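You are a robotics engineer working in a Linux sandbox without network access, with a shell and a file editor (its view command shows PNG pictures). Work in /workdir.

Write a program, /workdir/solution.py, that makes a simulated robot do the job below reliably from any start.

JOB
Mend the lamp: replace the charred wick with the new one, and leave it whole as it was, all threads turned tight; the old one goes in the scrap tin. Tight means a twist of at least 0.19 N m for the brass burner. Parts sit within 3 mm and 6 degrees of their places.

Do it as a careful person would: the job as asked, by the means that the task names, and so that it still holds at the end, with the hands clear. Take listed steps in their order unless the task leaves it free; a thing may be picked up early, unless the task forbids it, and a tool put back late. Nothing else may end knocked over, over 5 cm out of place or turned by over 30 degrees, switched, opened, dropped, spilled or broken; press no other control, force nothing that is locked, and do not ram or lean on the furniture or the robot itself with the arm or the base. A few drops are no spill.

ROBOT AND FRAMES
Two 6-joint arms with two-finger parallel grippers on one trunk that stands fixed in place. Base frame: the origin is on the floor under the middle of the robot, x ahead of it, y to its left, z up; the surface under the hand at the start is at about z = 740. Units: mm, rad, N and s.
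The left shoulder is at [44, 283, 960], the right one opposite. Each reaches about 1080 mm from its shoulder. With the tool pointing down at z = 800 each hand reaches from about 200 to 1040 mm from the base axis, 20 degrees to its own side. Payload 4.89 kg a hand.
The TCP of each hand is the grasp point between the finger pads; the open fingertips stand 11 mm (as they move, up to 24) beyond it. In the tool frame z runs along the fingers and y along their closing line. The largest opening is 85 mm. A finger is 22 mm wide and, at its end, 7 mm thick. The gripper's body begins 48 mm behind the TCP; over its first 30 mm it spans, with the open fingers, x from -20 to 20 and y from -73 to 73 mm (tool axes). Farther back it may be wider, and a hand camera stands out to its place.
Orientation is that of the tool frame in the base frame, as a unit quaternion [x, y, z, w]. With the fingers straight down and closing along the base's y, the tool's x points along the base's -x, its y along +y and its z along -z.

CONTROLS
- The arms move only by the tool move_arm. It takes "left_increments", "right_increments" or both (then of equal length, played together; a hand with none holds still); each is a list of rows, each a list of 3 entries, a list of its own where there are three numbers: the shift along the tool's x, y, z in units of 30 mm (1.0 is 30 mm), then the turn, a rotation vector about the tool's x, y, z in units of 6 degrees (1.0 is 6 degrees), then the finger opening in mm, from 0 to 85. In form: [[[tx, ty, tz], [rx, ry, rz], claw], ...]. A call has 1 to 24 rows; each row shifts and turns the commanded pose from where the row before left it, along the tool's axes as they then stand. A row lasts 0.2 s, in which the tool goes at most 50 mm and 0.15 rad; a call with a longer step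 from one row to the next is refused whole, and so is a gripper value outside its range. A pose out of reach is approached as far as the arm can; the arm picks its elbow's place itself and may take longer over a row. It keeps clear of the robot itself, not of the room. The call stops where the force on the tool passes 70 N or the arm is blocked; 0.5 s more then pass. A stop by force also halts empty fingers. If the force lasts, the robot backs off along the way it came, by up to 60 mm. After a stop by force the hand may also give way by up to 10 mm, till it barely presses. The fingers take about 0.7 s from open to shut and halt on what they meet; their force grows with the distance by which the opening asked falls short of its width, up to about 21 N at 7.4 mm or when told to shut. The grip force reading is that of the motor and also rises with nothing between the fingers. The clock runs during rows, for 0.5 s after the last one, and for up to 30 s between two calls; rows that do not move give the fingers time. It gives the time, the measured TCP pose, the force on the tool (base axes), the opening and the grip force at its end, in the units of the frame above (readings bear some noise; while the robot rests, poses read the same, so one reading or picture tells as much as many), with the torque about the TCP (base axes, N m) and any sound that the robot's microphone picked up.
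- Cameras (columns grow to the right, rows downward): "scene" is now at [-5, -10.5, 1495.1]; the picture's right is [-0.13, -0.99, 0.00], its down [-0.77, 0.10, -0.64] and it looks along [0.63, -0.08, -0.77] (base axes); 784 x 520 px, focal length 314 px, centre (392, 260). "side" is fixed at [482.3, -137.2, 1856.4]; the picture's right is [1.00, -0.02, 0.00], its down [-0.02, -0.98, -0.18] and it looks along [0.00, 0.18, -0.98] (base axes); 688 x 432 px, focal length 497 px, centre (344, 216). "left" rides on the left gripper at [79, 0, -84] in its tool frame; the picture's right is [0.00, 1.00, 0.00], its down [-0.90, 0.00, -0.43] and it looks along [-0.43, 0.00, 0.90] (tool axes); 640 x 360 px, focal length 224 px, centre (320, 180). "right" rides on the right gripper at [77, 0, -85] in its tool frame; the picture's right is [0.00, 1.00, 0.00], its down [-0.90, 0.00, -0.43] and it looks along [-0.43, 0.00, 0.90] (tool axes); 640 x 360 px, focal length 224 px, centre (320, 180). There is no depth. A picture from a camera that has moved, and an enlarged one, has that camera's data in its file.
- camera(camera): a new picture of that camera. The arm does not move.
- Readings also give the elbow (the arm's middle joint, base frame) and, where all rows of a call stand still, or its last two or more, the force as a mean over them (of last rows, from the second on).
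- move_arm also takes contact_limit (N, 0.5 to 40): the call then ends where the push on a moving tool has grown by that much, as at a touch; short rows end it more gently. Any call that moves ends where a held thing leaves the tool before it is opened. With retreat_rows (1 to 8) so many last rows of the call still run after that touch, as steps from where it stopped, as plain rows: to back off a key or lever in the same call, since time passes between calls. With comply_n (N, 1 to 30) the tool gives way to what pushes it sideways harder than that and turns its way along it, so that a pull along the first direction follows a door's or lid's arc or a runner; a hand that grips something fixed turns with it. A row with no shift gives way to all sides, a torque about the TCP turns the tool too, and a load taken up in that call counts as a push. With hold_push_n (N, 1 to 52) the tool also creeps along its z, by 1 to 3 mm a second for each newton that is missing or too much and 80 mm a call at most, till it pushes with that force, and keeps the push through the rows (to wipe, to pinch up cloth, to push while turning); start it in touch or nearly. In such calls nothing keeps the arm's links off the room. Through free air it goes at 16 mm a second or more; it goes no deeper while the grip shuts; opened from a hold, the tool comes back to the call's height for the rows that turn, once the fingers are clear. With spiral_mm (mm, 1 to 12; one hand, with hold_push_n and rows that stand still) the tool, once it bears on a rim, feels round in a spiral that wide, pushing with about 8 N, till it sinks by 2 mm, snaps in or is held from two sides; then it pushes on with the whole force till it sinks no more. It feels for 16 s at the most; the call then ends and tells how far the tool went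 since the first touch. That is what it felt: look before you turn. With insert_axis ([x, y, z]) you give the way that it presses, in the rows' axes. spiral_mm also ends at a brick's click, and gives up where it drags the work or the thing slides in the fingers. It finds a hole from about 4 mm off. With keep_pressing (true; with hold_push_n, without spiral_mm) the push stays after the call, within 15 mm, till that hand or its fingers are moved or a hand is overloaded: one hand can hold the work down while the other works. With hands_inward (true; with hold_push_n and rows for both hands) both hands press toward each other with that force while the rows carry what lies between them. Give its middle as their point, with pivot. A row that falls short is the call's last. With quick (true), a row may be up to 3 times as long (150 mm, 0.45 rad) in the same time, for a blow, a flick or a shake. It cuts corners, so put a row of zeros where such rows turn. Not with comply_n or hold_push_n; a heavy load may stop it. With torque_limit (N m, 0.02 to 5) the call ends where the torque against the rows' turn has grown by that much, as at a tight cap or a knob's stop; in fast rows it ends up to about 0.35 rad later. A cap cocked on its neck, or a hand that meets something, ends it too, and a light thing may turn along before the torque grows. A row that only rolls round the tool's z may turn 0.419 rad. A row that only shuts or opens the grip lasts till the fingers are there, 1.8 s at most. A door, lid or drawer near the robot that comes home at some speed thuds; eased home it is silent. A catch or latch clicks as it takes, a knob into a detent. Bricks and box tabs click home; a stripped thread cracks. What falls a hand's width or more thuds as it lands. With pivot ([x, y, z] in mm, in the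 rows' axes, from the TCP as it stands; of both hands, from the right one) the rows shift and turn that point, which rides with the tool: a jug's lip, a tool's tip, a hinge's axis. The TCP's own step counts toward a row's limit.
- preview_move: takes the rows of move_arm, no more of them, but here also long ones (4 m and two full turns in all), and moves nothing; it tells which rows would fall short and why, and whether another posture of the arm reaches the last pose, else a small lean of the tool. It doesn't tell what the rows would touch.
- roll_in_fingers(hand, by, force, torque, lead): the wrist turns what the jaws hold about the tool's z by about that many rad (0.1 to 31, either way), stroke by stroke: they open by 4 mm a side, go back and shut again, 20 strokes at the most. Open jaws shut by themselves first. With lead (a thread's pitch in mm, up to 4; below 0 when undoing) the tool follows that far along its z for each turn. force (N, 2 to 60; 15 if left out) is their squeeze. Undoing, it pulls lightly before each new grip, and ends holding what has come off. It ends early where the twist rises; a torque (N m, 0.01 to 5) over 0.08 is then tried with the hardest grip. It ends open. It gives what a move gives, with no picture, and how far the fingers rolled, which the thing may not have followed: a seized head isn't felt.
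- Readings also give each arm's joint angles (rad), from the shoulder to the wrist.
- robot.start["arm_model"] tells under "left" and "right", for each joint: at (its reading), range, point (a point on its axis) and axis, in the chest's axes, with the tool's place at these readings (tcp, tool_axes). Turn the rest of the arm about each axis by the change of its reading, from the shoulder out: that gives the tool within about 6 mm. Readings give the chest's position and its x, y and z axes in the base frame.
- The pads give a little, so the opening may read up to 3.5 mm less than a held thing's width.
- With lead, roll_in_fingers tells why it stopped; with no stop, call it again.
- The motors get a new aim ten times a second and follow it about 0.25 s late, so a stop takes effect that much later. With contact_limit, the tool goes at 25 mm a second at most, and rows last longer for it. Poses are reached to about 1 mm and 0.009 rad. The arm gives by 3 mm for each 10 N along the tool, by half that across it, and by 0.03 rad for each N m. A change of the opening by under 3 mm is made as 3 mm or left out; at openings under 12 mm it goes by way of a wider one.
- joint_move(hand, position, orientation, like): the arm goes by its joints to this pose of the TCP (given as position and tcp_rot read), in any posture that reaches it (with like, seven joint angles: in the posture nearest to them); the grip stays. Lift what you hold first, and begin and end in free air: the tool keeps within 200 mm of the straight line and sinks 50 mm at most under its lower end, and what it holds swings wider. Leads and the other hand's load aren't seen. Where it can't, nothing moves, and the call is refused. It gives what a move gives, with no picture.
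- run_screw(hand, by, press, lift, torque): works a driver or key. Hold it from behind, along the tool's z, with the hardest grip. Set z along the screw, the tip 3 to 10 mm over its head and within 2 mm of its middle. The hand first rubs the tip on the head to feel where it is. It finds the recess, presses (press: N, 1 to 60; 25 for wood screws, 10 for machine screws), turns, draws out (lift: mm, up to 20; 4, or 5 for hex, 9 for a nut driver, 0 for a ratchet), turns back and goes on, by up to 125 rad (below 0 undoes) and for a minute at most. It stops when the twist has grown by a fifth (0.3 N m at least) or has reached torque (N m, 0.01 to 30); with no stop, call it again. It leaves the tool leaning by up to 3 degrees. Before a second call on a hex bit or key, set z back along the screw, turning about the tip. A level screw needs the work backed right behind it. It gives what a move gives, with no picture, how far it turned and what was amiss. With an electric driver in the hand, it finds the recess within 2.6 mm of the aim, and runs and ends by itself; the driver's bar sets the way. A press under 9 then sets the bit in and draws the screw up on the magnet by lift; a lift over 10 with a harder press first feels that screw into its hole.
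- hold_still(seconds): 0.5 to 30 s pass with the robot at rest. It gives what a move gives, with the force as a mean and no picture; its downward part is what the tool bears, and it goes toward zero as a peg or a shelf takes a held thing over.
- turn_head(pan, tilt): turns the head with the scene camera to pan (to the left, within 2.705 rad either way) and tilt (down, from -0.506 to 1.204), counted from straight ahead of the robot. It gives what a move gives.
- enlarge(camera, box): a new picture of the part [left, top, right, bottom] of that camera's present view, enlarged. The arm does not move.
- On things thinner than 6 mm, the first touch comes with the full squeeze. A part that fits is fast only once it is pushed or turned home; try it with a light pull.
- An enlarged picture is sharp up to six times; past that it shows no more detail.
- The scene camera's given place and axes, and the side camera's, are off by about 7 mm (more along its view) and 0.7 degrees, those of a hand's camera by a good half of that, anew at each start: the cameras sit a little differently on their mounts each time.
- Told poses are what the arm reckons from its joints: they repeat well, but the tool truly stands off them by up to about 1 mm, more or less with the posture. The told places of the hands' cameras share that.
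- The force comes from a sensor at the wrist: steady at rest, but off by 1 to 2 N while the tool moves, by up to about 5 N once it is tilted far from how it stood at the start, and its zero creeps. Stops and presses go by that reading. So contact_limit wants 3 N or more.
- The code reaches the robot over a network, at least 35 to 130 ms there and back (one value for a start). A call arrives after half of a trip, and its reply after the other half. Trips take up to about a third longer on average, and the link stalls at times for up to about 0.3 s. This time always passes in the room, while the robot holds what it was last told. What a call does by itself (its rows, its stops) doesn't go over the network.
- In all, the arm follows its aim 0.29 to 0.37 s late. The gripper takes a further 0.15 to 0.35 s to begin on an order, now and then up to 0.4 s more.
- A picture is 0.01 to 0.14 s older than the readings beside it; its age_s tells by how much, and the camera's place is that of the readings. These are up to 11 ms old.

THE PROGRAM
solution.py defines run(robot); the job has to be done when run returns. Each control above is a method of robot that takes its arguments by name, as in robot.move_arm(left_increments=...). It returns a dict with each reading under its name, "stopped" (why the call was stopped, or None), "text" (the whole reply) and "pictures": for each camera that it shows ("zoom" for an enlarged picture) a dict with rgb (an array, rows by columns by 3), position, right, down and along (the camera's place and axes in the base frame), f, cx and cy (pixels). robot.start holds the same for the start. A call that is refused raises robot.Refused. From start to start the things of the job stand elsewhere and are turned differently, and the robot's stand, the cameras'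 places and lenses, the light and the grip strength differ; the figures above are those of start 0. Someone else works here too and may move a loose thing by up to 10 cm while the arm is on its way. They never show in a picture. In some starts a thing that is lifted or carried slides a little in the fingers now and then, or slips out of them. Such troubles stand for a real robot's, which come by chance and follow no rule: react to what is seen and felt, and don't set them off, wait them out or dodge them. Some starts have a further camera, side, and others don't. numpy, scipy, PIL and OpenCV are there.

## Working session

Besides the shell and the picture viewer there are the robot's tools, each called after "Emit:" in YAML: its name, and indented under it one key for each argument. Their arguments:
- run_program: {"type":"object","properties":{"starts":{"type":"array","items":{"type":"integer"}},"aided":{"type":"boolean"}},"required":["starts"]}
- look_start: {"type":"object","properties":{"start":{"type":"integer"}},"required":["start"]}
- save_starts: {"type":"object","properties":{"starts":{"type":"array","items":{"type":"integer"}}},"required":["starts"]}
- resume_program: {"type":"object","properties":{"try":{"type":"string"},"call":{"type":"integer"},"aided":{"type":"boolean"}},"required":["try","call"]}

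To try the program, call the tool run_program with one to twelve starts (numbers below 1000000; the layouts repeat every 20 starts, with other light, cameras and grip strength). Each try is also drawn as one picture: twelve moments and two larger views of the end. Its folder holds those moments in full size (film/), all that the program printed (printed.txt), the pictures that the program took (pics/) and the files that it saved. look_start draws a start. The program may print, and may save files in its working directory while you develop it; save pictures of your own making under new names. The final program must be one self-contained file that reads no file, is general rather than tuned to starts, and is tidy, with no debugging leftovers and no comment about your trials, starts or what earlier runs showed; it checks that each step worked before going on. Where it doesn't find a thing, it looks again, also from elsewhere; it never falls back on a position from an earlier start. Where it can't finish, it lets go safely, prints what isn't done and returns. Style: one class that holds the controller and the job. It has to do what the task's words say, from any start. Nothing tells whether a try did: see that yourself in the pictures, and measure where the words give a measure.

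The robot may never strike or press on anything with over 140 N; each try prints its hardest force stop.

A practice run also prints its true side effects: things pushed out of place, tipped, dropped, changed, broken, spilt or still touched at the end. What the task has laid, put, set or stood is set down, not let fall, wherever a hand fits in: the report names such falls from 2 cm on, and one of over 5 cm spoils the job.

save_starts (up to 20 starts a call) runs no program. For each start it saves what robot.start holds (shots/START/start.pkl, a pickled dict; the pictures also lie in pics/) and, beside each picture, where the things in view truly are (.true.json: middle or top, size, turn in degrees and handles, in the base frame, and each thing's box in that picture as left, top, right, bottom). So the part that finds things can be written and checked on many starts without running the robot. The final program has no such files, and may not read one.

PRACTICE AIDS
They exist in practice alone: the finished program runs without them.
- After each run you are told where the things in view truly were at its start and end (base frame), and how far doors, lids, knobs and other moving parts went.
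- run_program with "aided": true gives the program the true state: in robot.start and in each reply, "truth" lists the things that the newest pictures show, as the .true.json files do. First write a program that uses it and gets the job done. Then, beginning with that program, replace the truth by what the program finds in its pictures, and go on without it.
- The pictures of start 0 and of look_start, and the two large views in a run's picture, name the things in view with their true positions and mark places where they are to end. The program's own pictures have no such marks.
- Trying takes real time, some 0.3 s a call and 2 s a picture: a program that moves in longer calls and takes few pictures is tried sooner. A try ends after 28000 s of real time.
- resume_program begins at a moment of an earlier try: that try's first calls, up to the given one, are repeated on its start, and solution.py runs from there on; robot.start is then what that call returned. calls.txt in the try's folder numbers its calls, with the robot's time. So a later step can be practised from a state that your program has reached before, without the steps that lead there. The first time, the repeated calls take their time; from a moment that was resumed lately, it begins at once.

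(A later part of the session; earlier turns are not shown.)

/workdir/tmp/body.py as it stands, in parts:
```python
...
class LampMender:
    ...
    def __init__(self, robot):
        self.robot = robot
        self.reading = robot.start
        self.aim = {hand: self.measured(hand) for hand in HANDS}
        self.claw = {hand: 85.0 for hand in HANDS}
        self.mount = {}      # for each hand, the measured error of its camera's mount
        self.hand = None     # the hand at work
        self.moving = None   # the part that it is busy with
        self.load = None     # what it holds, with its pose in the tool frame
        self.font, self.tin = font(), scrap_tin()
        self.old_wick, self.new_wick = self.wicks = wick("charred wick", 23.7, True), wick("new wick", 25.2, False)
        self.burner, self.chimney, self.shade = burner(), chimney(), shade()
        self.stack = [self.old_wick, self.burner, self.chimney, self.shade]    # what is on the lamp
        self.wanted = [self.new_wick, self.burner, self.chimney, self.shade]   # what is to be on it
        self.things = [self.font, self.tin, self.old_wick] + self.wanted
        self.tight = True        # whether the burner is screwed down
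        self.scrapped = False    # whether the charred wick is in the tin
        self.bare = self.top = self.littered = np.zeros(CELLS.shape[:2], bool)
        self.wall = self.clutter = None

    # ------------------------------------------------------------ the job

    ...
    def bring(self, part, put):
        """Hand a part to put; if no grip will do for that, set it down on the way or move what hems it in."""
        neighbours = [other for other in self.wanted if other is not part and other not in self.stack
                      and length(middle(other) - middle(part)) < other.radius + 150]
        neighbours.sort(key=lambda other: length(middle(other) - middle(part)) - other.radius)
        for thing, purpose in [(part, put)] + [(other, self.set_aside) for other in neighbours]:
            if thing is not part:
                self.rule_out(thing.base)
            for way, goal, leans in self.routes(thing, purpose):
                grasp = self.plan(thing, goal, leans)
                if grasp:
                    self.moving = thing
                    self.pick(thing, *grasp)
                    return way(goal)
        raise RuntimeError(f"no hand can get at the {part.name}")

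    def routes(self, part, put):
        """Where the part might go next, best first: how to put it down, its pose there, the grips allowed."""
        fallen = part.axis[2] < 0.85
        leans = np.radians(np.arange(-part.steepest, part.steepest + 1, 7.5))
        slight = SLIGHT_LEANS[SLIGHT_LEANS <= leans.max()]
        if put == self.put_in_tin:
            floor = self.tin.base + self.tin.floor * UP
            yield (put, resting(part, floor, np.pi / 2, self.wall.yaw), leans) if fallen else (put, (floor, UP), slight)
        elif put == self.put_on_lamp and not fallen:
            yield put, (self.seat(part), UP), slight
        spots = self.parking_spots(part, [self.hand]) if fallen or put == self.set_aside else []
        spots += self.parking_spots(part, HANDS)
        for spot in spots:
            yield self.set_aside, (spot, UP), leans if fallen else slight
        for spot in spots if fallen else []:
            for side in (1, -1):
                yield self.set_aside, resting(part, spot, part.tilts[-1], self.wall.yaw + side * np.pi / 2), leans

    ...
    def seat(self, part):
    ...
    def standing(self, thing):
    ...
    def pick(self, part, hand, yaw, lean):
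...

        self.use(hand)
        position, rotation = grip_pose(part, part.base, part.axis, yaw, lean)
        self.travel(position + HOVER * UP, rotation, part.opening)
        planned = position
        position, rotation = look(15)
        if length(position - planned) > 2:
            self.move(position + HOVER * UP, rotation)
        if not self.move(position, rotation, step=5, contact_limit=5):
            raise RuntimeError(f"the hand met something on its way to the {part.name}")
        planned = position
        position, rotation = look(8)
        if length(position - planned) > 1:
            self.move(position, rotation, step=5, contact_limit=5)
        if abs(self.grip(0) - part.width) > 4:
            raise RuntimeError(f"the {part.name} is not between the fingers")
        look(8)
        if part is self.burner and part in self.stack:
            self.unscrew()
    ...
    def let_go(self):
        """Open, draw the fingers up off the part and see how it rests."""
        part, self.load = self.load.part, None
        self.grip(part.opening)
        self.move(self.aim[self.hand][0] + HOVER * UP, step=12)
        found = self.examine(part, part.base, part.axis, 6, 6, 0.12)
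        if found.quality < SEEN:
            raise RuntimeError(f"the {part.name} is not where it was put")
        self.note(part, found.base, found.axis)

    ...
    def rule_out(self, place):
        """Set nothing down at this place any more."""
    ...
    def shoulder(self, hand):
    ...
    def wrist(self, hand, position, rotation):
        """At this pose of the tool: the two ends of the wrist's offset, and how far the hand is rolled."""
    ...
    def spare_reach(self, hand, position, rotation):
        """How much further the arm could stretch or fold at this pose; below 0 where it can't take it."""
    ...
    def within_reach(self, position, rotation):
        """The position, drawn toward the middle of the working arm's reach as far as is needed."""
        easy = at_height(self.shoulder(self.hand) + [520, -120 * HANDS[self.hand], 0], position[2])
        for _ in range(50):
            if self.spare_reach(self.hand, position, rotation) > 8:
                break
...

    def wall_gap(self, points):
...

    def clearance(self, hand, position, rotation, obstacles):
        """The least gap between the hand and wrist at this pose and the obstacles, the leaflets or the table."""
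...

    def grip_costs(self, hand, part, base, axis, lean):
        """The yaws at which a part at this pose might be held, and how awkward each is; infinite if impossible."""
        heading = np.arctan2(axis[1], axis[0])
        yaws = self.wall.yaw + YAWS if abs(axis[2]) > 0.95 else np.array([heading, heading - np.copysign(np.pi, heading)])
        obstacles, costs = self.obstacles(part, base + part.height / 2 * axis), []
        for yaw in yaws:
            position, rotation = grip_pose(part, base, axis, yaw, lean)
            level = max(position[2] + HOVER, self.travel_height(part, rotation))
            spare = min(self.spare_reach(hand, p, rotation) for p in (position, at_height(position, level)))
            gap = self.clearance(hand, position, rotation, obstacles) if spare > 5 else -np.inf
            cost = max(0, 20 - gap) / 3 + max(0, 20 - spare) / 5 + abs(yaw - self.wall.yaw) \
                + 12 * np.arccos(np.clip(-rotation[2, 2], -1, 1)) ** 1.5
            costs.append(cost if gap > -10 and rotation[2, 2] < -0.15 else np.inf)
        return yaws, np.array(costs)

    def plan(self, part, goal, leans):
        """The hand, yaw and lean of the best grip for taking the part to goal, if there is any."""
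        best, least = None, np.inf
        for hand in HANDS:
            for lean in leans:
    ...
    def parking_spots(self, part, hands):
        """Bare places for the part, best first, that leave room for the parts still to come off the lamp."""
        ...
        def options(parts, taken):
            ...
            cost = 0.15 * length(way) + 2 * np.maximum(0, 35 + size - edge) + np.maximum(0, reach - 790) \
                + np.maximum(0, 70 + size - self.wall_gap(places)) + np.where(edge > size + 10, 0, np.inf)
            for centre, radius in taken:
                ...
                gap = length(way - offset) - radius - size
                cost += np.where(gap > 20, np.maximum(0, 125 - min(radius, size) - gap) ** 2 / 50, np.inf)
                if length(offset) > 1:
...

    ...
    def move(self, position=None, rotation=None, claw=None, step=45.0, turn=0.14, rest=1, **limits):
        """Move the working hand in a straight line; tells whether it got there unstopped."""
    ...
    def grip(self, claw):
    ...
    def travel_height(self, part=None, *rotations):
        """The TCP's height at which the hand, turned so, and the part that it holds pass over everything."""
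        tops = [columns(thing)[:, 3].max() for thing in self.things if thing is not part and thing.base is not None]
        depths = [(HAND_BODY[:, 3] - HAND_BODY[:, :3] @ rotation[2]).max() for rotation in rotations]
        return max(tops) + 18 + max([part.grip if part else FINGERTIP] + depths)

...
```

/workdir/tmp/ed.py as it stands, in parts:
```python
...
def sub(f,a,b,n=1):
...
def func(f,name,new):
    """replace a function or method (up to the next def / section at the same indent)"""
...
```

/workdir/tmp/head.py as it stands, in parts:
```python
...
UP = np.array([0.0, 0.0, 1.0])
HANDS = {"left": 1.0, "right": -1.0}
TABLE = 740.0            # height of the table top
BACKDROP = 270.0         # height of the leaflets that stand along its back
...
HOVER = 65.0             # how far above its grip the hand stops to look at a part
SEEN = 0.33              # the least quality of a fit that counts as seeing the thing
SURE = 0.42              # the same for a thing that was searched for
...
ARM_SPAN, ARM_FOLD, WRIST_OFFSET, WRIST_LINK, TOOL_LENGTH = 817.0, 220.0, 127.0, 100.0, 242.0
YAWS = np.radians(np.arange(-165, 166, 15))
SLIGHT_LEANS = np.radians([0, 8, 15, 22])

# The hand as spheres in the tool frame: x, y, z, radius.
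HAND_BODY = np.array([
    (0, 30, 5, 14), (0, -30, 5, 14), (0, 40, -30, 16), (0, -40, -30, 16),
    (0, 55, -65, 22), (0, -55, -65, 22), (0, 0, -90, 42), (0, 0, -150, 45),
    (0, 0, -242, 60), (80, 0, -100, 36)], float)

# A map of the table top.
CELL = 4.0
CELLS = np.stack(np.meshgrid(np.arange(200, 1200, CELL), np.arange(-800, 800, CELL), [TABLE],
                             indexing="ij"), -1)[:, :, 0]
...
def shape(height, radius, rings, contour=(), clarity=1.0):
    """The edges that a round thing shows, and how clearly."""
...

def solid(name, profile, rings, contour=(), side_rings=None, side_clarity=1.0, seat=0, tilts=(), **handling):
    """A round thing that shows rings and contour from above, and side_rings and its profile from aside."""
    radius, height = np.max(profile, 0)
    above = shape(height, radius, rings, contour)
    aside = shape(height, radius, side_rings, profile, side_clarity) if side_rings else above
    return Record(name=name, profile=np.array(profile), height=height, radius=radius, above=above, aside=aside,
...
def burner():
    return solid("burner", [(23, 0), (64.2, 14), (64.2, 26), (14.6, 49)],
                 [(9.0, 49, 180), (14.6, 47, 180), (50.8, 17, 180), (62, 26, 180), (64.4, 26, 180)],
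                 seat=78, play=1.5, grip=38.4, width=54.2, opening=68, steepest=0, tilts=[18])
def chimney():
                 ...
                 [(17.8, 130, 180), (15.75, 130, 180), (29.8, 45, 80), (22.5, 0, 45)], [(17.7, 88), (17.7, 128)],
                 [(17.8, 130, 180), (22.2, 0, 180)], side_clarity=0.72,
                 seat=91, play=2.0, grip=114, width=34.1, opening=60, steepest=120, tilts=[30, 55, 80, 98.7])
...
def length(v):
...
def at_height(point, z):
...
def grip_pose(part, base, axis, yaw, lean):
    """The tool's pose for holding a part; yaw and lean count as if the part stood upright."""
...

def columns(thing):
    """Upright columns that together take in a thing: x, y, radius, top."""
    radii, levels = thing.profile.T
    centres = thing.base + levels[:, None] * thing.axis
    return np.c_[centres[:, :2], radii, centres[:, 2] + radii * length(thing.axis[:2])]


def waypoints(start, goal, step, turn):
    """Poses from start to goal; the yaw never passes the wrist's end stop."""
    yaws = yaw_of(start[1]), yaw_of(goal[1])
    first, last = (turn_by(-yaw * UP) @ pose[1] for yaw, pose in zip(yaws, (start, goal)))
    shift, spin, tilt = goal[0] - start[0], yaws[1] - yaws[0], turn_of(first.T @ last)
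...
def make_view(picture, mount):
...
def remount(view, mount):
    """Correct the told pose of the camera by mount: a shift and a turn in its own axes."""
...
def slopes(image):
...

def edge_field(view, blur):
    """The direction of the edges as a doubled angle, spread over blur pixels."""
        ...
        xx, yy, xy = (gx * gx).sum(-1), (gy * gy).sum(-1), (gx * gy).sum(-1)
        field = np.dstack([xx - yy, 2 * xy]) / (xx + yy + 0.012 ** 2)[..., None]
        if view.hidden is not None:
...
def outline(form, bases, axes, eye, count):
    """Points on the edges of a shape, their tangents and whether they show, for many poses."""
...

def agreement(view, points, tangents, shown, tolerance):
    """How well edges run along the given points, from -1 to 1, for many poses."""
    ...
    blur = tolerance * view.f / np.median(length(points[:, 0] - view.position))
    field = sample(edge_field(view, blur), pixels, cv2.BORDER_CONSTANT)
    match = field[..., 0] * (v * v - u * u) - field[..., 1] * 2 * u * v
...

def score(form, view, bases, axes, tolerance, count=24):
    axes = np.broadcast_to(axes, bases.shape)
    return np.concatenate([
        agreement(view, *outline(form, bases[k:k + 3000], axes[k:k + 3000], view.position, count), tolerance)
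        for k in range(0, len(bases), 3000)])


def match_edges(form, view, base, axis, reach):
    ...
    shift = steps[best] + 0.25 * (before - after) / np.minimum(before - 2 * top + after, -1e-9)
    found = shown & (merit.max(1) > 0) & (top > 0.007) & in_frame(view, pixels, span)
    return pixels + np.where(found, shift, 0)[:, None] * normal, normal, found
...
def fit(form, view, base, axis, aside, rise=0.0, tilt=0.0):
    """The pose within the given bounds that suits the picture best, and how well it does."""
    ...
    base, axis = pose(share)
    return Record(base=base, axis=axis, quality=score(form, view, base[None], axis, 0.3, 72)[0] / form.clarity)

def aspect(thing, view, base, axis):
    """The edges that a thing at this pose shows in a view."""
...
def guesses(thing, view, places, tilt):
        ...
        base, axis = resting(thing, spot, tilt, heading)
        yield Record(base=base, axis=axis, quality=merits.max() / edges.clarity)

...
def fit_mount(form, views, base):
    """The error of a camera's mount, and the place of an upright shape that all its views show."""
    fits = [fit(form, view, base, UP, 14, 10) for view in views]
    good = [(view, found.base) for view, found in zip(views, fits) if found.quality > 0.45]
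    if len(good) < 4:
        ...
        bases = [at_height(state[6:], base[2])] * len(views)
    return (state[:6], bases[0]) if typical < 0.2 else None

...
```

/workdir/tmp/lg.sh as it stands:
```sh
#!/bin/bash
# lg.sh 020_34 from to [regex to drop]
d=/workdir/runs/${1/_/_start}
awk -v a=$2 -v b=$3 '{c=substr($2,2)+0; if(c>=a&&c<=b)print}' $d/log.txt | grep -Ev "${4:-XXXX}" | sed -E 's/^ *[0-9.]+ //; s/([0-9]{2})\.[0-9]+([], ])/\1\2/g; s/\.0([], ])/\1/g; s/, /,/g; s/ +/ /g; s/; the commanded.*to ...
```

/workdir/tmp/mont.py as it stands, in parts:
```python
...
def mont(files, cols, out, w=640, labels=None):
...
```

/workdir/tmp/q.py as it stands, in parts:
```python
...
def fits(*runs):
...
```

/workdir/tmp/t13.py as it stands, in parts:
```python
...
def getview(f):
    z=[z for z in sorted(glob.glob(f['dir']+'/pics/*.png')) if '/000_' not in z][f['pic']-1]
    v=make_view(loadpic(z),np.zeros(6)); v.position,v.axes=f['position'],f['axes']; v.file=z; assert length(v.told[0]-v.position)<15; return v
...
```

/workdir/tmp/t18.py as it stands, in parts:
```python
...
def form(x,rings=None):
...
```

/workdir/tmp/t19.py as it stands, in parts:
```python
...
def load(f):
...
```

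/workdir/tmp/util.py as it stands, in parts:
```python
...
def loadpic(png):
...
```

View /workdir/tmp/m.png

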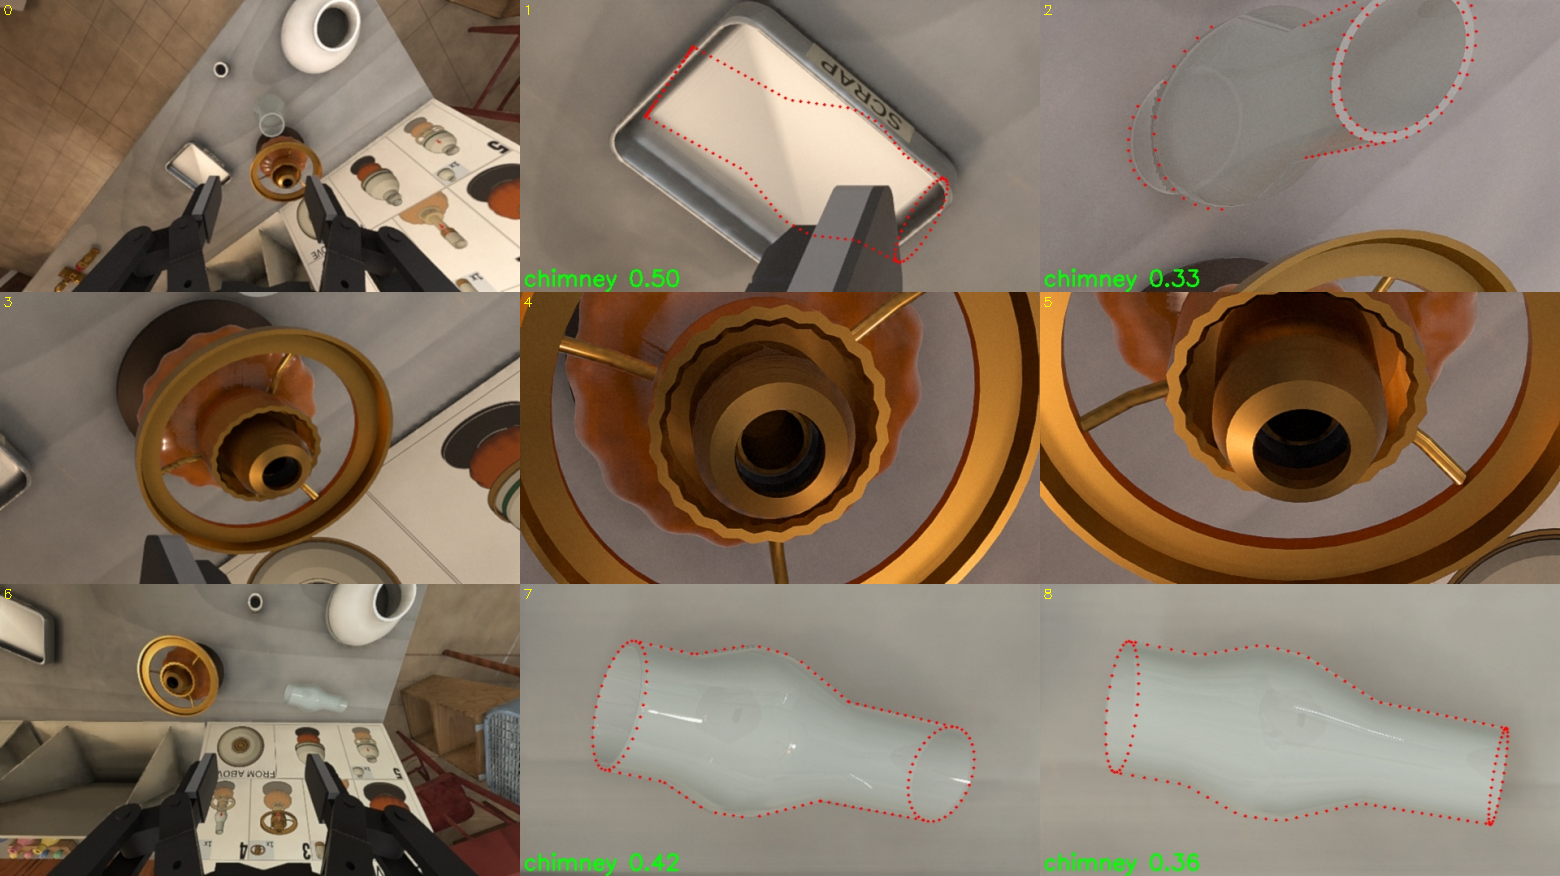

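```bash
cd /workdir/tmp; cat > t20.py <<'EOF'
from t13 import *
import head
d='/workdir/runs/020_start27'
P=[z for z in sorted(glob.glob(d+'/pics/*.png')) if '/000_' not in z]
views=[make_view(loadpic(P[k]),np.zeros(6)) for k in range(30,35)]
part=burner(); base=np.array([828.,86,818])
for rings in (part.above.rings[:2],part.above.rings):
    rim=shape(part.height,30,rings)
    print([(round(f.quality,2),(f.base-base).round(1)) for f in [fit(rim,v,base,UP,14,10) for v in views]])
    print(fit_mount(rim,views,base))
src=open('head.py').read()
F=[f for f in fits('019','020') if f['name']=='chimney' and f['by'] in('search','confirm','sight') and f['q']>0.27 and not f['held']]
rng=np.random.default_rng(0)
G=collections.defaultdict(list)
for f in F: G['lying' if f['tilt']>54 else 'up',bool(f['ok'])].append(f)
ns={}; exec(src.replace('0.012 ** 2','FLOOR ** 2'),ns)
for k in sorted(G):
    L=G[k][::max(1,len(G[k])//14)]; V=[getview(f) for f in L]
    for floor,tol in ((0.012,0.3),(0.006,0.3),(0.003,0.3),(0.004,0.5)):
        ns['FLOOR']=floor; q=[]
        for f,v in zip(L,V):
            v.fields={}; b,a=f['found']['base'],f['found']['axis']; form=aspect(chimney(),v,b,a)
            q.append(ns['score'](form,v,b[None],a,tol,72)[0])
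        print(k,len(L),floor,tol,np.round(np.percentile(q,[0,10,50,90,100]),2))
EOF
python t20.py 2>&1 | sed 's/np.float[0-9]*//g; s/array//g'
```

```text
[((0.84), ([2.8, 1.7, 1.2])), ((0.65), ([-1.1, -1.7, -1.9])), ((0.62), ([ 1.5, -1.1, -2.4])), ((0.62), ([ 1.1,  1.3, -1.6])), ((0.61), ([ 1.9, -0.8, -2.9]))]
None
[((0.73), ([ 0.9,  1.1, -1.8])), ((0.34), ([-0.5,  0.4,  1.2])), ((0.34), ([-0.1, -0.2, -0.7])), ((0.32), ([-0.2, -0.9,  2.1])), ((0.32), ([ 0.7,  0.2, -1.3]))]
None
('lying', False) 18 0.012 0.3 [0.22 0.27 0.33 0.4  0.41]
('lying', False) 18 0.006 0.3 [0.24 0.33 0.38 0.44 0.53]
('lying', False) 18 0.003 0.3 [0.25 0.36 0.41 0.46 0.63]
('lying', False) 18 0.004 0.5 [0.23 0.34 0.4  0.44 0.57]
('lying', True) 15 0.012 0.3 [0.24 0.27 0.48 0.59 0.59]
('lying', True) 15 0.006 0.3 [0.37 0.41 0.57 0.69 0.69]
('lying', True) 15 0.003 0.3 [0.47 0.51 0.64 0.73 0.74]
('lying', True) 15 0.004 0.5 [0.38 0.44 0.59 0.7  0.7 ]
('up', False) 14 0.012 0.3 [0.21 0.26 0.35 0.54 0.62]
('up', False) 14 0.006 0.3 [0.22 0.29 0.39 0.6  0.68]
('up', False) 14 0.003 0.3 [0.23 0.32 0.42 0.64 0.72]
('up', False) 14 0.004 0.5 [0.22 0.3  0.42 0.6  0.69]
('up', True) 17 0.012 0.3 [0.33 0.47 0.51 0.66 0.69]
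('up', True) 17 0.006 0.3 [0.42 0.59 0.66 0.74 0.79]
('up', True) 17 0.003 0.3 [0.47 0.66 0.73 0.79 0.84]
('up', True) 17 0.004 0.5 [0.42 0.57 0.66 0.7  0.74]
```

```bash
cd /workdir/tmp; cat > t20.py <<'EOF'
from t13 import *
src=open('head.py').read(); ns={}; exec(src.replace("return (state[:6], bases[0]) if typical < 0.2 else None","return np.round(state[:3],1),np.degrees(state[3:6]).round(2),bases[0].round(1),round(typical,2)"),ns)
d='/workdir/runs/020_start27'
P=[z for z in sorted(glob.glob(d+'/pics/*.png')) if '/000_' not in z]
print(re.findall(r'mount .*',open(d+'/log.txt').read())[:8] if (re:=__import__('re')) else 0)
for k0 in (30,49):
  views=[make_view(loadpic(P[k]),np.zeros(6)) for k in range(k0,k0+5)]
  print([v.told[0].round().tolist() for v in views])
  part=burner(); base=np.array([828.,86,818])
  for rings in ([(9,49,180),(14.6,47,180)],[(9,49,180)],[(9,49,180),(14.6,49,180)],[(9,49,180),(14.6,48,180)],[(9,49,180),(14.6,46,180)],[(9,49,180),(15,47,60)]):
    for v in views: remount(v,np.zeros(6))
    rim=shape(part.height,30,rings)
    print(rings,[round(f.quality,2) for f in [fit(rim,v,base,UP,14,10) for v in views]],ns['fit_mount'](rim,views,base))
EOF
python t20.py 2>&1 | sed 's/np.float[0-9]*//g; s/array//g'
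```

```text
['mount [-1.8, -3.8, -3.0] [0.02, -0.23, 0.14]', 'mount [0.0, 0.0, 0.0] [0.0, 0.0, 0.0]', 'mount [0.0, 0.0, 0.0] [0.0, 0.0, 0.0]', 'mount [0.0, 0.0, 0.0] [0.0, 0.0, 0.0]', 'mount [0.8, -0.4, -3.6] [0.07, 0.06, -0.39]']
[[694.0, -49.0, 1114.0], [793.0, 128.0, 1036.0], [729.0, 53.0, 1036.0], [793.0, -23.0, 1036.0], [708.0, 76.0, 1026.0]]
[(9, 49, 180), (14.6, 47, 180)] [(0.84), (0.65), (0.62), (0.62), (0.61)] (([ 6.6,  3.1, -4. ]), ([ 1.05, -1.63, -0.44]), ([827.9,  86.2, 818. ]), (0.2))
[(9, 49, 180)] [(0.96), (0.77), (0.75), (0.76), (0.75)] (([ 5.5,  5.4, -2.2]), ([ 1.67, -1.35, -0.16]), ([827.6,  85.9, 818. ]), (0.14))
[(9, 49, 180), (14.6, 49, 180)] [(0.73), (0.65), (0.6), (0.57), (0.51)] (([ 4.9, -2.9, -4.1]), ([-0.79, -1.09, -1.66]), ([827.,  87., 818.]), (0.21))
[(9, 49, 180), (14.6, 48, 180)] [(0.82), (0.65), (0.64), (0.6), (0.56)] (([ 5.3,  4.7, -2.8]), ([ 1.49, -1.3 , -0.16]), ([827.7,  85.8, 818. ]), (0.19))
[(9, 49, 180), (14.6, 46, 180)] [(0.84), (0.62), (0.56), (0.54), (0.58)] (([ 6.6,  0.2, -3.4]), ([ 0.31, -1.55, -0.86]), ([827.7,  86.7, 818. ]), (0.16))
[(9, 49, 180), (15, 47, 60)] [(0.94), (0.58), (0.58), (0.58), (0.57)] (([ 6.3,  2.5, -3.6]), ([ 0.92, -1.6 , -0.56]), ([827.7,  86. , 818. ]), (0.17))
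[[735.0, -28.0, 1114.0], [794.0, 126.0, 1036.0], [730.0, 50.0, 1036.0], [793.0, -26.0, 1036.0], [709.0, 75.0, 1026.0]]
[(9, 49, 180), (14.6, 47, 180)] [(0.85), (0.67), (0.63), (0.62), (0.61)] (([ 0.9,  0.4, -3.7]), ([0.27, 0.05, 0.2 ]), ([827.7,  86.2, 818. ]), (0.2))
[(9, 49, 180)] [(0.96), (0.77), (0.75), (0.77), (0.76)] (([-0.2,  2.8, -0.1]), ([0.97, 0.35, 0.29]), ([827.4,  85.5, 818. ]), (0.11))
[(9, 49, 180), (14.6, 49, 180)] [(0.82), (0.67), (0.6), (0.56), (0.51)] (([ 1.4,  1.9, -4.5]), ([ 0.58, -0.09,  0.11]), ([827.6,  86.3, 818. ]), (0.22))
[(9, 49, 180), (14.6, 48, 180)] [(0.84), (0.69), (0.65), (0.61), (0.56)] (([ 0.7,  2.3, -2.7]), ([0.76, 0.09, 0.32]), ([827.6,  85.9, 818. ]), (0.2))
[(9, 49, 180), (14.6, 46, 180)] [(0.85), (0.64), (0.56), (0.55), (0.57)] (([ 1.4, -0.6, -4. ]), ([ 0.09, -0.07,  0.24]), ([827.9,  86.5, 818. ]), (0.11))
[(9, 49, 180), (15, 47, 60)] [(0.92), (0.62), (0.58), (0.59), (0.58)] (([ 0.5,  1.4, -2.5]), ([0.61, 0.09, 0.26]), ([827.6,  85.8, 818. ]), (0.22))
```

```bash
cd /workdir/tmp; sed -i 's/for k0 in (30,49)/for k0 in (31,50,62)/; s/\[(9,49,180),(14.6,49,180)\],\[(9,49,180),(14.6,48,180)\],\[(9,49,180),(14.6,46,180)\],\[(9,49,180),(15,47,60)\]/[(9,49,180),(14.6,46,180)],[(9,49,180),(14.6,45,180)],[(9,49,180),(50.8,17,180)]/' t20.py; python t20.py 2>&1 | sed 's/np.float[0-9]*//g; s/array//g; s/[()]//g'; cd ..; tmp/lg.sh 020_27 126 240 "search p.* q (0\.[0123]|-)|= None|grip |recover|confirm" | head -60 | tail -42
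```

```text
['mount [-1.8, -3.8, -3.0] [0.02, -0.23, 0.14]', 'mount [0.0, 0.0, 0.0] [0.0, 0.0, 0.0]', 'mount [0.0, 0.0, 0.0] [0.0, 0.0, 0.0]', 'mount [0.0, 0.0, 0.0] [0.0, 0.0, 0.0]', 'mount [0.8, -0.4, -3.6] [0.07, 0.06, -0.39]']
[[793.0, 128.0, 1036.0], [729.0, 53.0, 1036.0], [793.0, -23.0, 1036.0], [708.0, 76.0, 1026.0], [686.0, 77.0, 1097.0]]
[9, 49, 180, 14.6, 47, 180] [0.65, 0.62, 0.62, 0.61, 0.64] [ 1.6, -1.1, -2.8], [-0.16, -0.14,  0.2 ], [827.9,  86.1, 818. ], 0.23
[9, 49, 180] [0.77, 0.75, 0.76, 0.75, 0.77] [ 2.6, -0.8,  0.9], [-0.1 , -0.44,  0.3 ], [827.4,  85.5, 818. ], 0.16
[9, 49, 180, 14.6, 46, 180] [0.62, 0.56, 0.54, 0.58, 0.57] [ 1.3, -1.3, -3.5], [-0.1 , -0.01,  0.17], [828. ,  86.4, 818. ], 0.12
[9, 49, 180, 14.6, 45, 180] [0.57, 0.52, 0.49, 0.51, 0.53] [ 2.4, -0.8,  0.5], [-0.04, -0.45,  0.38], [827.5,  85.3, 818. ], 0.23
[9, 49, 180, 50.8, 17, 180] [0.56, 0.53, 0.52, 0.51, 0.57] [ 1.5, -0.4, -4.1], [-0.07, -0.07,  0.33], [828. ,  86.3, 818. ], 0.11
[[794.0, 126.0, 1036.0], [730.0, 50.0, 1036.0], [793.0, -26.0, 1036.0], [709.0, 75.0, 1026.0], [688.0, 75.0, 1096.0]]
[9, 49, 180, 14.6, 47, 180] [0.67, 0.63, 0.62, 0.61, 0.66] [ 1.2, -0.7, -3.3], [-0.04, -0.04,  0.37], [827.8,  86.1, 818. ], 0.22
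[9, 49, 180] [0.77, 0.75, 0.77, 0.76, 0.8] [ 2.4, -0.7,  0.8], [-0.05, -0.4 ,  0.51], [827.5,  85.4, 818. ], 0.15
[9, 49, 180, 14.6, 46, 180] [0.64, 0.56, 0.55, 0.57, 0.6] [ 0.9, -1. , -3.9], [-0.03,  0.09,  0.45], [828. ,  86.4, 818. ], 0.1
[9, 49, 180, 14.6, 45, 180] [0.59, 0.52, 0.5, 0.51, 0.55] [ 2. , -0.6, -0. ], [ 0.01, -0.34,  0.62], [827.6,  85.3, 818. ], 0.22
[9, 49, 180, 50.8, 17, 180] [0.58, 0.5, 0.51, 0.48, 0.59] [ 1.2, -0.3, -4.4], [-0.02, -0.01,  0.44], [827.8,  86.3, 818. ], 0.1
[[794.0, 126.0, 1036.0], [730.0, 50.0, 1036.0], [795.0, -26.0, 1036.0], [709.0, 74.0, 1026.0], [687.0, 75.0, 1096.0]]
[9, 49, 180, 14.6, 47, 180] [0.66, 0.62, 0.62, 0.6, 0.65] [ 2.1, -1.8, -3.1], [-0.33, -0.26,  0.12], [827.9,  86.3, 818. ], 0.21
[9, 49, 180] [0.76, 0.74, 0.77, 0.74, 0.8] [ 3. , -1.6,  0.7], [-0.3 , -0.54,  0.32], [827.5,  85.6, 818. ], 0.17
[9, 49, 180, 14.6, 46, 180] [0.63, 0.55, 0.54, 0.58, 0.6] [ 1.8, -2.2, -3.3], [-0.33, -0.13,  0.27], [828. ,  86.5, 818. ], 0.12
[9, 49, 180, 14.6, 45, 180] [0.58, 0.51, 0.5, 0.5, 0.55] [ 2.9, -1.5,  0.2], [-0.23, -0.56,  0.24], [827.6,  85.5, 818. ], 0.23
[9, 49, 180, 50.8, 17, 180] [0.57, 0.51, 0.51, 0.46, 0.57] [ 2.1, -0.9, -4. ], [-0.17, -0.17,  0.24], [827.9,  86.5, 818. ], 0.13
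c160 RAISE the hand met something on its way to the chimney
c161 > locate chimney
c167 fit chimney search p91 [10] q 0.44 c [723,55,805] d [0.17,0.48,0] tilt 0 ERR [-1.1,-1.2,0] ttilt 0
c168 fit chimney search p92 [10,10,0.25] q 0.48 c [862,-89,749] d [7.1,-2.2,-27] tilt 90 ERR [137,-146,-55] ttilt 0
c170 FOUND chimney [863,-87,745] axis [0.71,0.7,-0.06] truth [725,57,805] 0 stack 2
c171 fit burner sight p94 [15] q 0.81 c [826,85,842] d [-0.8,-1.1,0] tilt 0 ERR [-1.2,-0.6,0.5] ttilt 0
c171 > bring chimney set_aside
c171 RAISE no hand can get at the chimney
c172 > locate chimney
c177 fit chimney search p98 [10] q 0.48 c [723,55,805] d [-0.06,0.2,0] tilt 0 ERR [-1.3,-1.2,0] ttilt 0
c178 fit chimney search p99 [10,10,0.25] q 0.52 c [861,-87,746] d [5.3,-1.7,-31] tilt 89 ERR [136,-144,-58] ttilt 0
c180 FOUND chimney [863,-87,744] axis [0.71,0.7,-0.06] truth [725,57,805] 0 stack 2
c181 fit burner sight p101 [15] q 0.82 c [826,85,842] d [-0.3,0.01,0] tilt 0 ERR [-1.5,-0.6,0.5] ttilt 0
c181 > bring chimney set_aside
c181 RAISE no hand can get at the chimney
c182 > locate chimney
c186 fit chimney search p104 [10] q 0.47 c [723,55,805] d [-0.03,0.38,0] tilt 0 ERR [-1.3,-1.3,0] ttilt 0
c187 fit chimney search p105 [10,10,0.25] q 0.48 c [860,-87,745] d [5.3,-1.5,-32] tilt 89 ERR [135,-144,-59] ttilt 0
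c188 fit chimney search p106 [10,10,0.25] q 0.45 c [856,-86,748] d [6.6,4.8,-26] tilt 92 ERR [131,-143,-56] ttilt 0
c190 FOUND chimney [862,-86,743] axis [0.73,0.68,-0.05] truth [725,57,805] 0 stack 2
c191 fit burner sight p108 [15] q 0.81 c [826,85,842] d [0.04,-0.1,0] tilt 0 ERR [-1.5,-0.7,0.5] ttilt 0
c191 > bring chimney set_aside
c191 RAISE no hand can get at the chimney
c192 > locate chimney
c197 fit chimney search p112 [10] q 0.47 c [723,55,805] d [-0.16,-0.24,0] tilt 0 ERR [-1.1,-1.4,0] ttilt 0
c200 FOUND chimney [726,58,805] axis [0,0,1] truth [725,57,805] 0 stack 2
c201 fit burner sight p115 [15] q 0.64 c [828,87,842] d [1.6,2,0] tilt 0 ERR [0.1,1.3,0.5] ttilt 0
c201 > bring burner set_aside
c201 < plan chimney [[728,-64,740],[0,0,1]] = ['right',0.52,0]
c201 > pick chimney right 0.52 0.0
c203 fit chimney sight p116 [15] q 0.66 c [725,57,805] d [-0.94,-0.1,0] tilt 0 ERR [0.07,0.89,0] ttilt 0
c205 fit chimney sight p117 [8] q 0.65 c [725,58,805] d [-0.02,0.09,0] tilt 0 ERR [0.05,0.98,0] ttilt 0
c207 fit chimney sight p118 [8] q 0.68 c [724,58,805] d [-0.63,0.39,0] tilt 0 ERR [-0.58,0.37,0] ttilt 0
c208 > lower [728,-64,740] [0,0,1]
c210 > check_load
c211 fit chimney check_load p119 [10,12,0.2] q 0.67 c [728,-63,814] d [0.9,0.2,-4.6] tilt 0.46 ERR [0.8,1.4,-0.9] ttilt 0
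c213 STOP row 6 (right hand): touch [727,-65,857] F [-1.1,-0.3,1] Tz 0 w 33.7
c213 at [727,-65,857] F [-1.1,-0.3,1]
c213 > let_go
c216 fit chimney let_go p120 [6,6,0.12] q 0.55 c [727,-64,804] d [-0.44,-0.45,-0.87] tilt 0.08 ERR [0.47,0.57,-0.87] ttilt 0
c216 > bring burner set_aside
c216 RAISE no hand can get at the burner
```

```bash
cd /workdir/tmp; cat > t21.py <<'EOF'
from t19 import *
def draw(m,spots=()):
    im=np.zeros(CELLS.shape[:2]+(3,),np.uint8); im[m.top]=60; im[m.bare]=(0,110,0); im[m.littered]=im[m.littered]//2+np.uint8([60,0,60])
    im=cv2.resize(im,None,fx=2,fy=2,interpolation=0); px=lambda p:(int((p[1]+800)/2),int((p[0]-200)/2))
    for t in m.things:
        for c in columns(t): cv2.circle(im,px(c),int(c[2]/2),(0,0,255),1)
    for h in HANDS: cv2.circle(im,px(m.shoulder(h)),440,(255,255,0),1)
    for p in spots: cv2.circle(im,px(p),3,(255,255,255),-1)
    return im[::-1,::-1][30:470,70:730].copy()
if __name__=='__main__':
    m=load('/workdir/runs/020_start27/state_216.pkl'); S=m.parking_spots(m.burner,HANDS); print(S,m.parking_spots(m.burner,[m.hand]))
    for h in HANDS: print(h,m.grip_costs(h,m.burner,m.burner.base,UP,0.)[1].round(1))
    mont([draw(m,S)],1,'m.png',660)
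EOF
python t21.py; ./lg.sh 020_27 216 222 | head
```

```text
[] []
left [2.9 2.6 2.4 2.1 1.8 1.6 1.3 1.  0.8 0.5 0.3 0.  0.3 0.5 0.8 1.  1.3 1.6
 inf inf inf 2.6 2.9]
right [inf inf inf inf inf inf inf inf inf inf inf inf inf inf inf inf inf inf
 inf inf inf inf inf]
c216 fit chimney let_go p120 [6,6,0.12] q 0.55 c [727,-64,804] d [-0.44,-0.45,-0.87] tilt 0.08 ERR [0.47,0.57,-0.87] ttilt 0
c216 > bring burner set_aside
c216 RAISE no hand can get at the burner
c216 > recover burner
c217 < grip 68 = 68.0
c217 > locate burner
c220 fit burner search p122 [18,14,0.3] q 0.83 c [827,86,841] d [-0.7,-0.9,-13] tilt 0.26 ERR [-0.52,0.47,-0.53] ttilt 0
c222 fit burner confirm p123 [8,6,0.15] q 0.82 c [827,86,841] d [0.43,0.03,0.28] tilt 0.3 ERR [-0.06,0.5,-0.25] ttilt 0
c222 FOUND burner [827,86,842] axis [0,0,1] truth [828,86,842] 0 stack 2
c222 > bring burner set_aside
```

View /workdir/tmp/m.png

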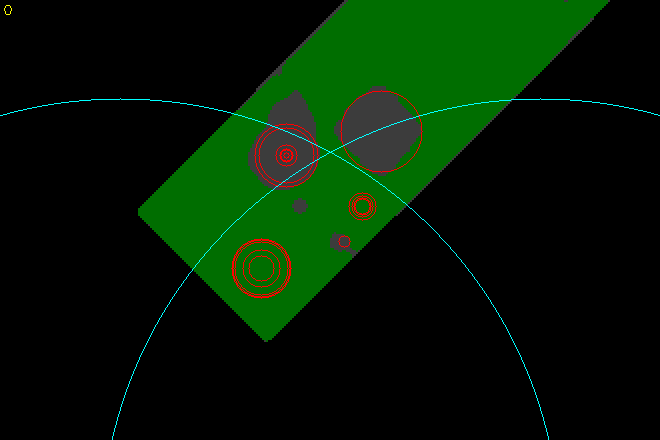

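```bash
cd /workdir/tmp; cat > e1.py <<'EOF'
from ed import *
s=open('head.py').read()
a=s.index('# The hand as spheres'); b=s.index('# A map of the table top.')
open('head.py','w').write(s[:a]+s[b:])
sub('head.py','''def waypoints(''','''def hand_body(opening):
    """The hand as spheres in the tool frame: x, y, z, radius."""
    pad = opening / 2
    tip = np.sqrt(57.5 ** 2 - (pad - 5.5) ** 2) - 33
    finger = np.array([(1, -7), (2, -20), (6, -33), (16, -42), (25, -51)]) + [pad, tip]
    finger = np.vstack([finger, np.linspace(finger[-1], (62, -80), 4)[1:]])
    return np.array([(x, side * y, z, 7) for x in (-6, 6) for side in (-1, 1) for y, z in finger] + [
        (0, 22, -70, 22), (0, -22, -70, 22), (0, 0, -100, 43), (0, 0, -150, 45), (0, 0, -TOOL_LENGTH, 60),
        (80, 0, -100, 36)])


def waypoints(''')
func('head.py','columns','''
def columns(thing):
    """Upright columns that together take in a thing: x, y, radius, top."""
    radii, levels = np.linspace(thing.profile[:-1], thing.profile[1:], 4).reshape(-1, 2).T
    centres = thing.base + levels[:, None] * thing.axis
    return np.c_[centres[:, :2], radii, centres[:, 2] + radii * length(thing.axis[:2])]


def lowest_point(thing, base, axis):
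    return base[2] + (thing.profile @ [-length(axis[:2]), axis[2]]).min()
''')
func('body.py','clearance','''
    def clearance(self, hand, position, rotation, body, obstacles):
        """The least gap between the hand and wrist at this pose and the obstacles or the leaflets."""
        centres = np.vstack([position + body[:, :3] @ rotation.T, *self.wrist(hand, position, rotation)[:2]])
        radii = np.r_[body[:, 3], 60, 60][:, None]
        if (centres[:, 2:] - radii).min() < TABLE + 1:
            return -np.inf
        aside = np.c_[length(centres[:, None, :2] - obstacles[:, :2]) - obstacles[:, 2], self.wall_gap(centres)]
        above = centres[:, 2:] - np.r_[obstacles[:, 3], TABLE + BACKDROP]
        return (np.hypot(np.maximum(aside, 0), np.maximum(above, 0)) - radii).min()
''')
func('body.py','grip_costs','''
    def grip_costs(self, hand, part, base, axis, lean):
        """The yaws at which a part at this pose might be held, and how awkward each is; infinite if impossible."""
        heading = np.arctan2(axis[1], axis[0])
        yaws = self.wall.yaw + YAWS if abs(axis[2]) > 0.95 else np.r_[heading + SPINS, heading + np.pi + SPINS]
        yaws = yaws if abs(axis[2]) > 0.95 else (yaws + np.pi) % (2 * np.pi) - np.pi
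        body, obstacles = hand_body(part.opening), self.obstacles(part, base + part.height / 2 * axis)
        costs = np.full(len(yaws), np.inf)
        for k, yaw in enumerate(yaws):
            position, rotation = grip_pose(part, base, axis, yaw, lean)
            slant = np.arccos(np.clip(-rotation[2, 2], -1, 1))
            if slant > 1.42 or any(length(position - p) < 12 and np.trace(r.T @ rotation) > 2.8 for p, r in self.blocked):
                continue
            level = max(position[2] + HOVER, self.travel_height(part, rotation))
            spare = min(self.spare_reach(hand, p, rotation) for p in (position, at_height(position, level)))
            if spare > 5 and (gap := self.clearance(hand, position, rotation, body, obstacles)) > 1:
                costs[k] = max(0, 20 - gap) / 3 + max(0, 20 - spare) / 5 + abs(yaw - self.wall.yaw) + 12 * slant ** 1.5
        return yaws, costs
''')
sub('head.py','SLIGHT_LEANS =','SPINS = np.radians([0, -12, 12, -24, 24])\nSLIGHT_LEANS =')
sub('body.py','''        depths = [(HAND_BODY[:, 3] - HAND_BODY[:, :3] @ rotation[2]).max() for rotation in rotations]
''','''        depths = [(OPEN_HAND[:, 3] - OPEN_HAND[:, :3] @ rotation[2]).max() for rotation in rotations]
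''')
sub('head.py','''def waypoints(''','''OPEN_HAND = hand_body(85)


def waypoints(''')
sub('body.py','''        self.wall = self.clutter = None
''','''        self.wall = self.clutter = None
        self.blocked = []        # grips on the way to which the hand has met something
''')
sub('body.py','''        if not self.move(position, rotation, step=5, contact_limit=5):
            raise''','''        if not self.move(position, rotation, step=5, contact_limit=5):
            self.blocked.append((position, rotation))
            raise''')
sub('body.py','''        part, self.load = self.load.part, None
        self.grip(part.opening)
''','''        part, self.load, self.blocked = self.load.part, None, []
        self.grip(part.opening)
''')
sub('body.py','''            if thing is not part:
                self.rule_out(thing.base)
''','')
sub('body.py','''        raise RuntimeError(f"no hand can get at''','''        self.blocked = []
        raise RuntimeError(f"no hand can get at''')
sub('body.py','''        spots = self.parking_spots(part, [self.hand]) if fallen or put == self.set_aside else []
        spots += self.parking_spots(part, HANDS)
''','''        crews = [[self.hand], HANDS, set(HANDS) - {self.hand}] if fallen or put == self.set_aside else [HANDS]
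        spots = [spot for hands in crews for spot in self.parking_spots(part, hands)
                 if not self.standing(part) or length(spot - part.base) > 50]
''')
sub('body.py','for _ in range(50):','for _ in range(120):')
sub('body.py','np.where(edge > size + 10, 0, np.inf)','np.where(edge > size + 8, 0, np.inf)')
sub('body.py','np.where(gap > 20, ','np.where(gap > 12, ')
# faint edges
func('head.py','shape','''
def shape(height, radius, rings, contour=(), faintest=FAINTEST):
    """The edges that a round thing shows."""
    return Record(height=height, radius=radius, rings=rings, sides=list(zip(contour[:-1], contour[1:])), faintest=faintest)
''')
sub('head.py','side_rings=None, side_clarity=1.0, seat=0,','side_rings=None, faintest=FAINTEST, seat=0,')
sub('head.py','shape(height, radius, rings, contour)\n','shape(height, radius, rings, contour, faintest)\n')
sub('head.py','profile, side_clarity) if','profile, faintest) if')
sub('head.py','side_clarity=0.72','faintest=FAINTEST / 4')
sub('head.py',' / form.clarity)',')')
sub('head.py',' / edges.clarity)',')')
sub('head.py','SEEN = 0.33 ','FAINTEST = 0.012         # the slope of brightness at which an edge counts half\nSEEN = 0.33 ')
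func('head.py','edge_field','''
def edge_field(view, blur, faintest):
    """The direction of the edges as a doubled angle, spread over blur pixels."""
    level = round(2 * np.log2(max(blur, 0.5)))
    if (level, faintest) not in view.fields:
        blur = 2 ** (level / 2)
        fine = float(np.clip(blur / 2, 0.7, 2.0))
        gx, gy = slopes(fine * cv2.GaussianBlur(view.image, (0, 0), fine))
        xx, yy, xy = (gx * gx).sum(-1), (gy * gy).sum(-1), (gx * gy).sum(-1)
        field = np.dstack([xx - yy, 2 * xy]) / (xx + yy + faintest ** 2)[..., None]
        if view.hidden is not None:
            field[view.hidden] = 0
        view.fields[level, faintest] = cv2.GaussianBlur(field, (0, 0), blur)
    return view.fields[level, faintest]
''')
sub('head.py','def agreement(view, points, tangents, shown, tolerance):','def agreement(view, points, tangents, shown, tolerance, faintest=FAINTEST):')
sub('head.py','edge_field(view, blur), pixels','edge_field(view, blur, faintest), pixels')
func('head.py','score','''
def score(form, view, bases, axes, tolerance, count=24):
    axes = np.broadcast_to(axes, bases.shape)
    batches = (outline(form, bases[k:k + 3000], axes[k:k + 3000], view.position, count) for k in range(0, len(bases), 3000))
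    return np.concatenate([agreement(view, *batch, tolerance, form.faintest) for batch in batches])
''')
sub('head.py','(top > 0.007)','(top > 0.6 * form.faintest)')
sub('head.py','[(9.0, 49, 180), (14.6, 47, 180), (50.8, 17, 180),','[(9.0, 49, 180), (50.8, 17, 180), (14.6, 47, 180),')
sub('head.py','if typical < 0.2 else','if typical < 0.25 else')
sub('head.py','if found.quality > 0.45]','if found.quality > SURE]')
EOF
python e1.py; cat > t22.py <<'EOF'
from t19 import *
for f,part,hand,yaw,lean,stop in (('020_start34/state_060','chimney','left',-0.16,1.83,[734.8,-6.8,810.9]),('020_start32/state_165','new_wick','left',1.31,0.14,[700.2,244.1,781]),('020_start34/state_344','new_wick',None,0,0,[612.1,261.1,826.5])):
    fs=glob.glob('/workdir/runs/'+f[:-2]+'*.pkl'); m=load(sorted(fs)[-1] if hand is None else '/workdir/runs/'+f+'.pkl'); p=getattr(m,part)
    if hand is None:
        l=[l for l in open('/workdir/runs/020_start34/log.txt') if '> pick' in l][-1].split(); hand,yaw,lean=l[-3],float(l[-2]),float(l[-1])
    pos,rot=grip_pose(p,p.base,p.axis,yaw,lean); body=hand_body(p.opening)
    print(f,pos.round(),yaw,lean)
    for t in m.things:
        if t is p: continue
        g=[m.clearance(hand,np.array(stop),rot,b[None],columns(t)) for b in body]
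        if min(g)<25: print('   ',t.name,t.base.round(),round(min(g),1),body[np.argmin(g)].round())
    print('    new plan',m.plan(p,(m.seat(p),UP),SLIGHT_LEANS) if part=='new_wick' else '')
EOF
python t22.py
```

```text
020_start34/state_060 [735.  -8. 777.] -0.16 1.83
    shade [760.  79. 740.] 0.5 [-6. 31. 12.  7.]
    new plan 
020_start32/state_165 [700. 244. 778.] 1.31 0.14
    font [751. 157. 740.] 6.3 [  6. -49. -30.   7.]
    chimney [722. 293. 740.] 7.3 [   0.    0. -100.   43.]
    new plan ('left', np.float64(1.3089969389957472), np.float64(0.13962634015954636))
020_start34/state_344 [615. 295. 774.] -1.57 2.23
    font [624. 197. 740.] 0.1 [ -6. -25.  14.   7.]
    new plan None
```

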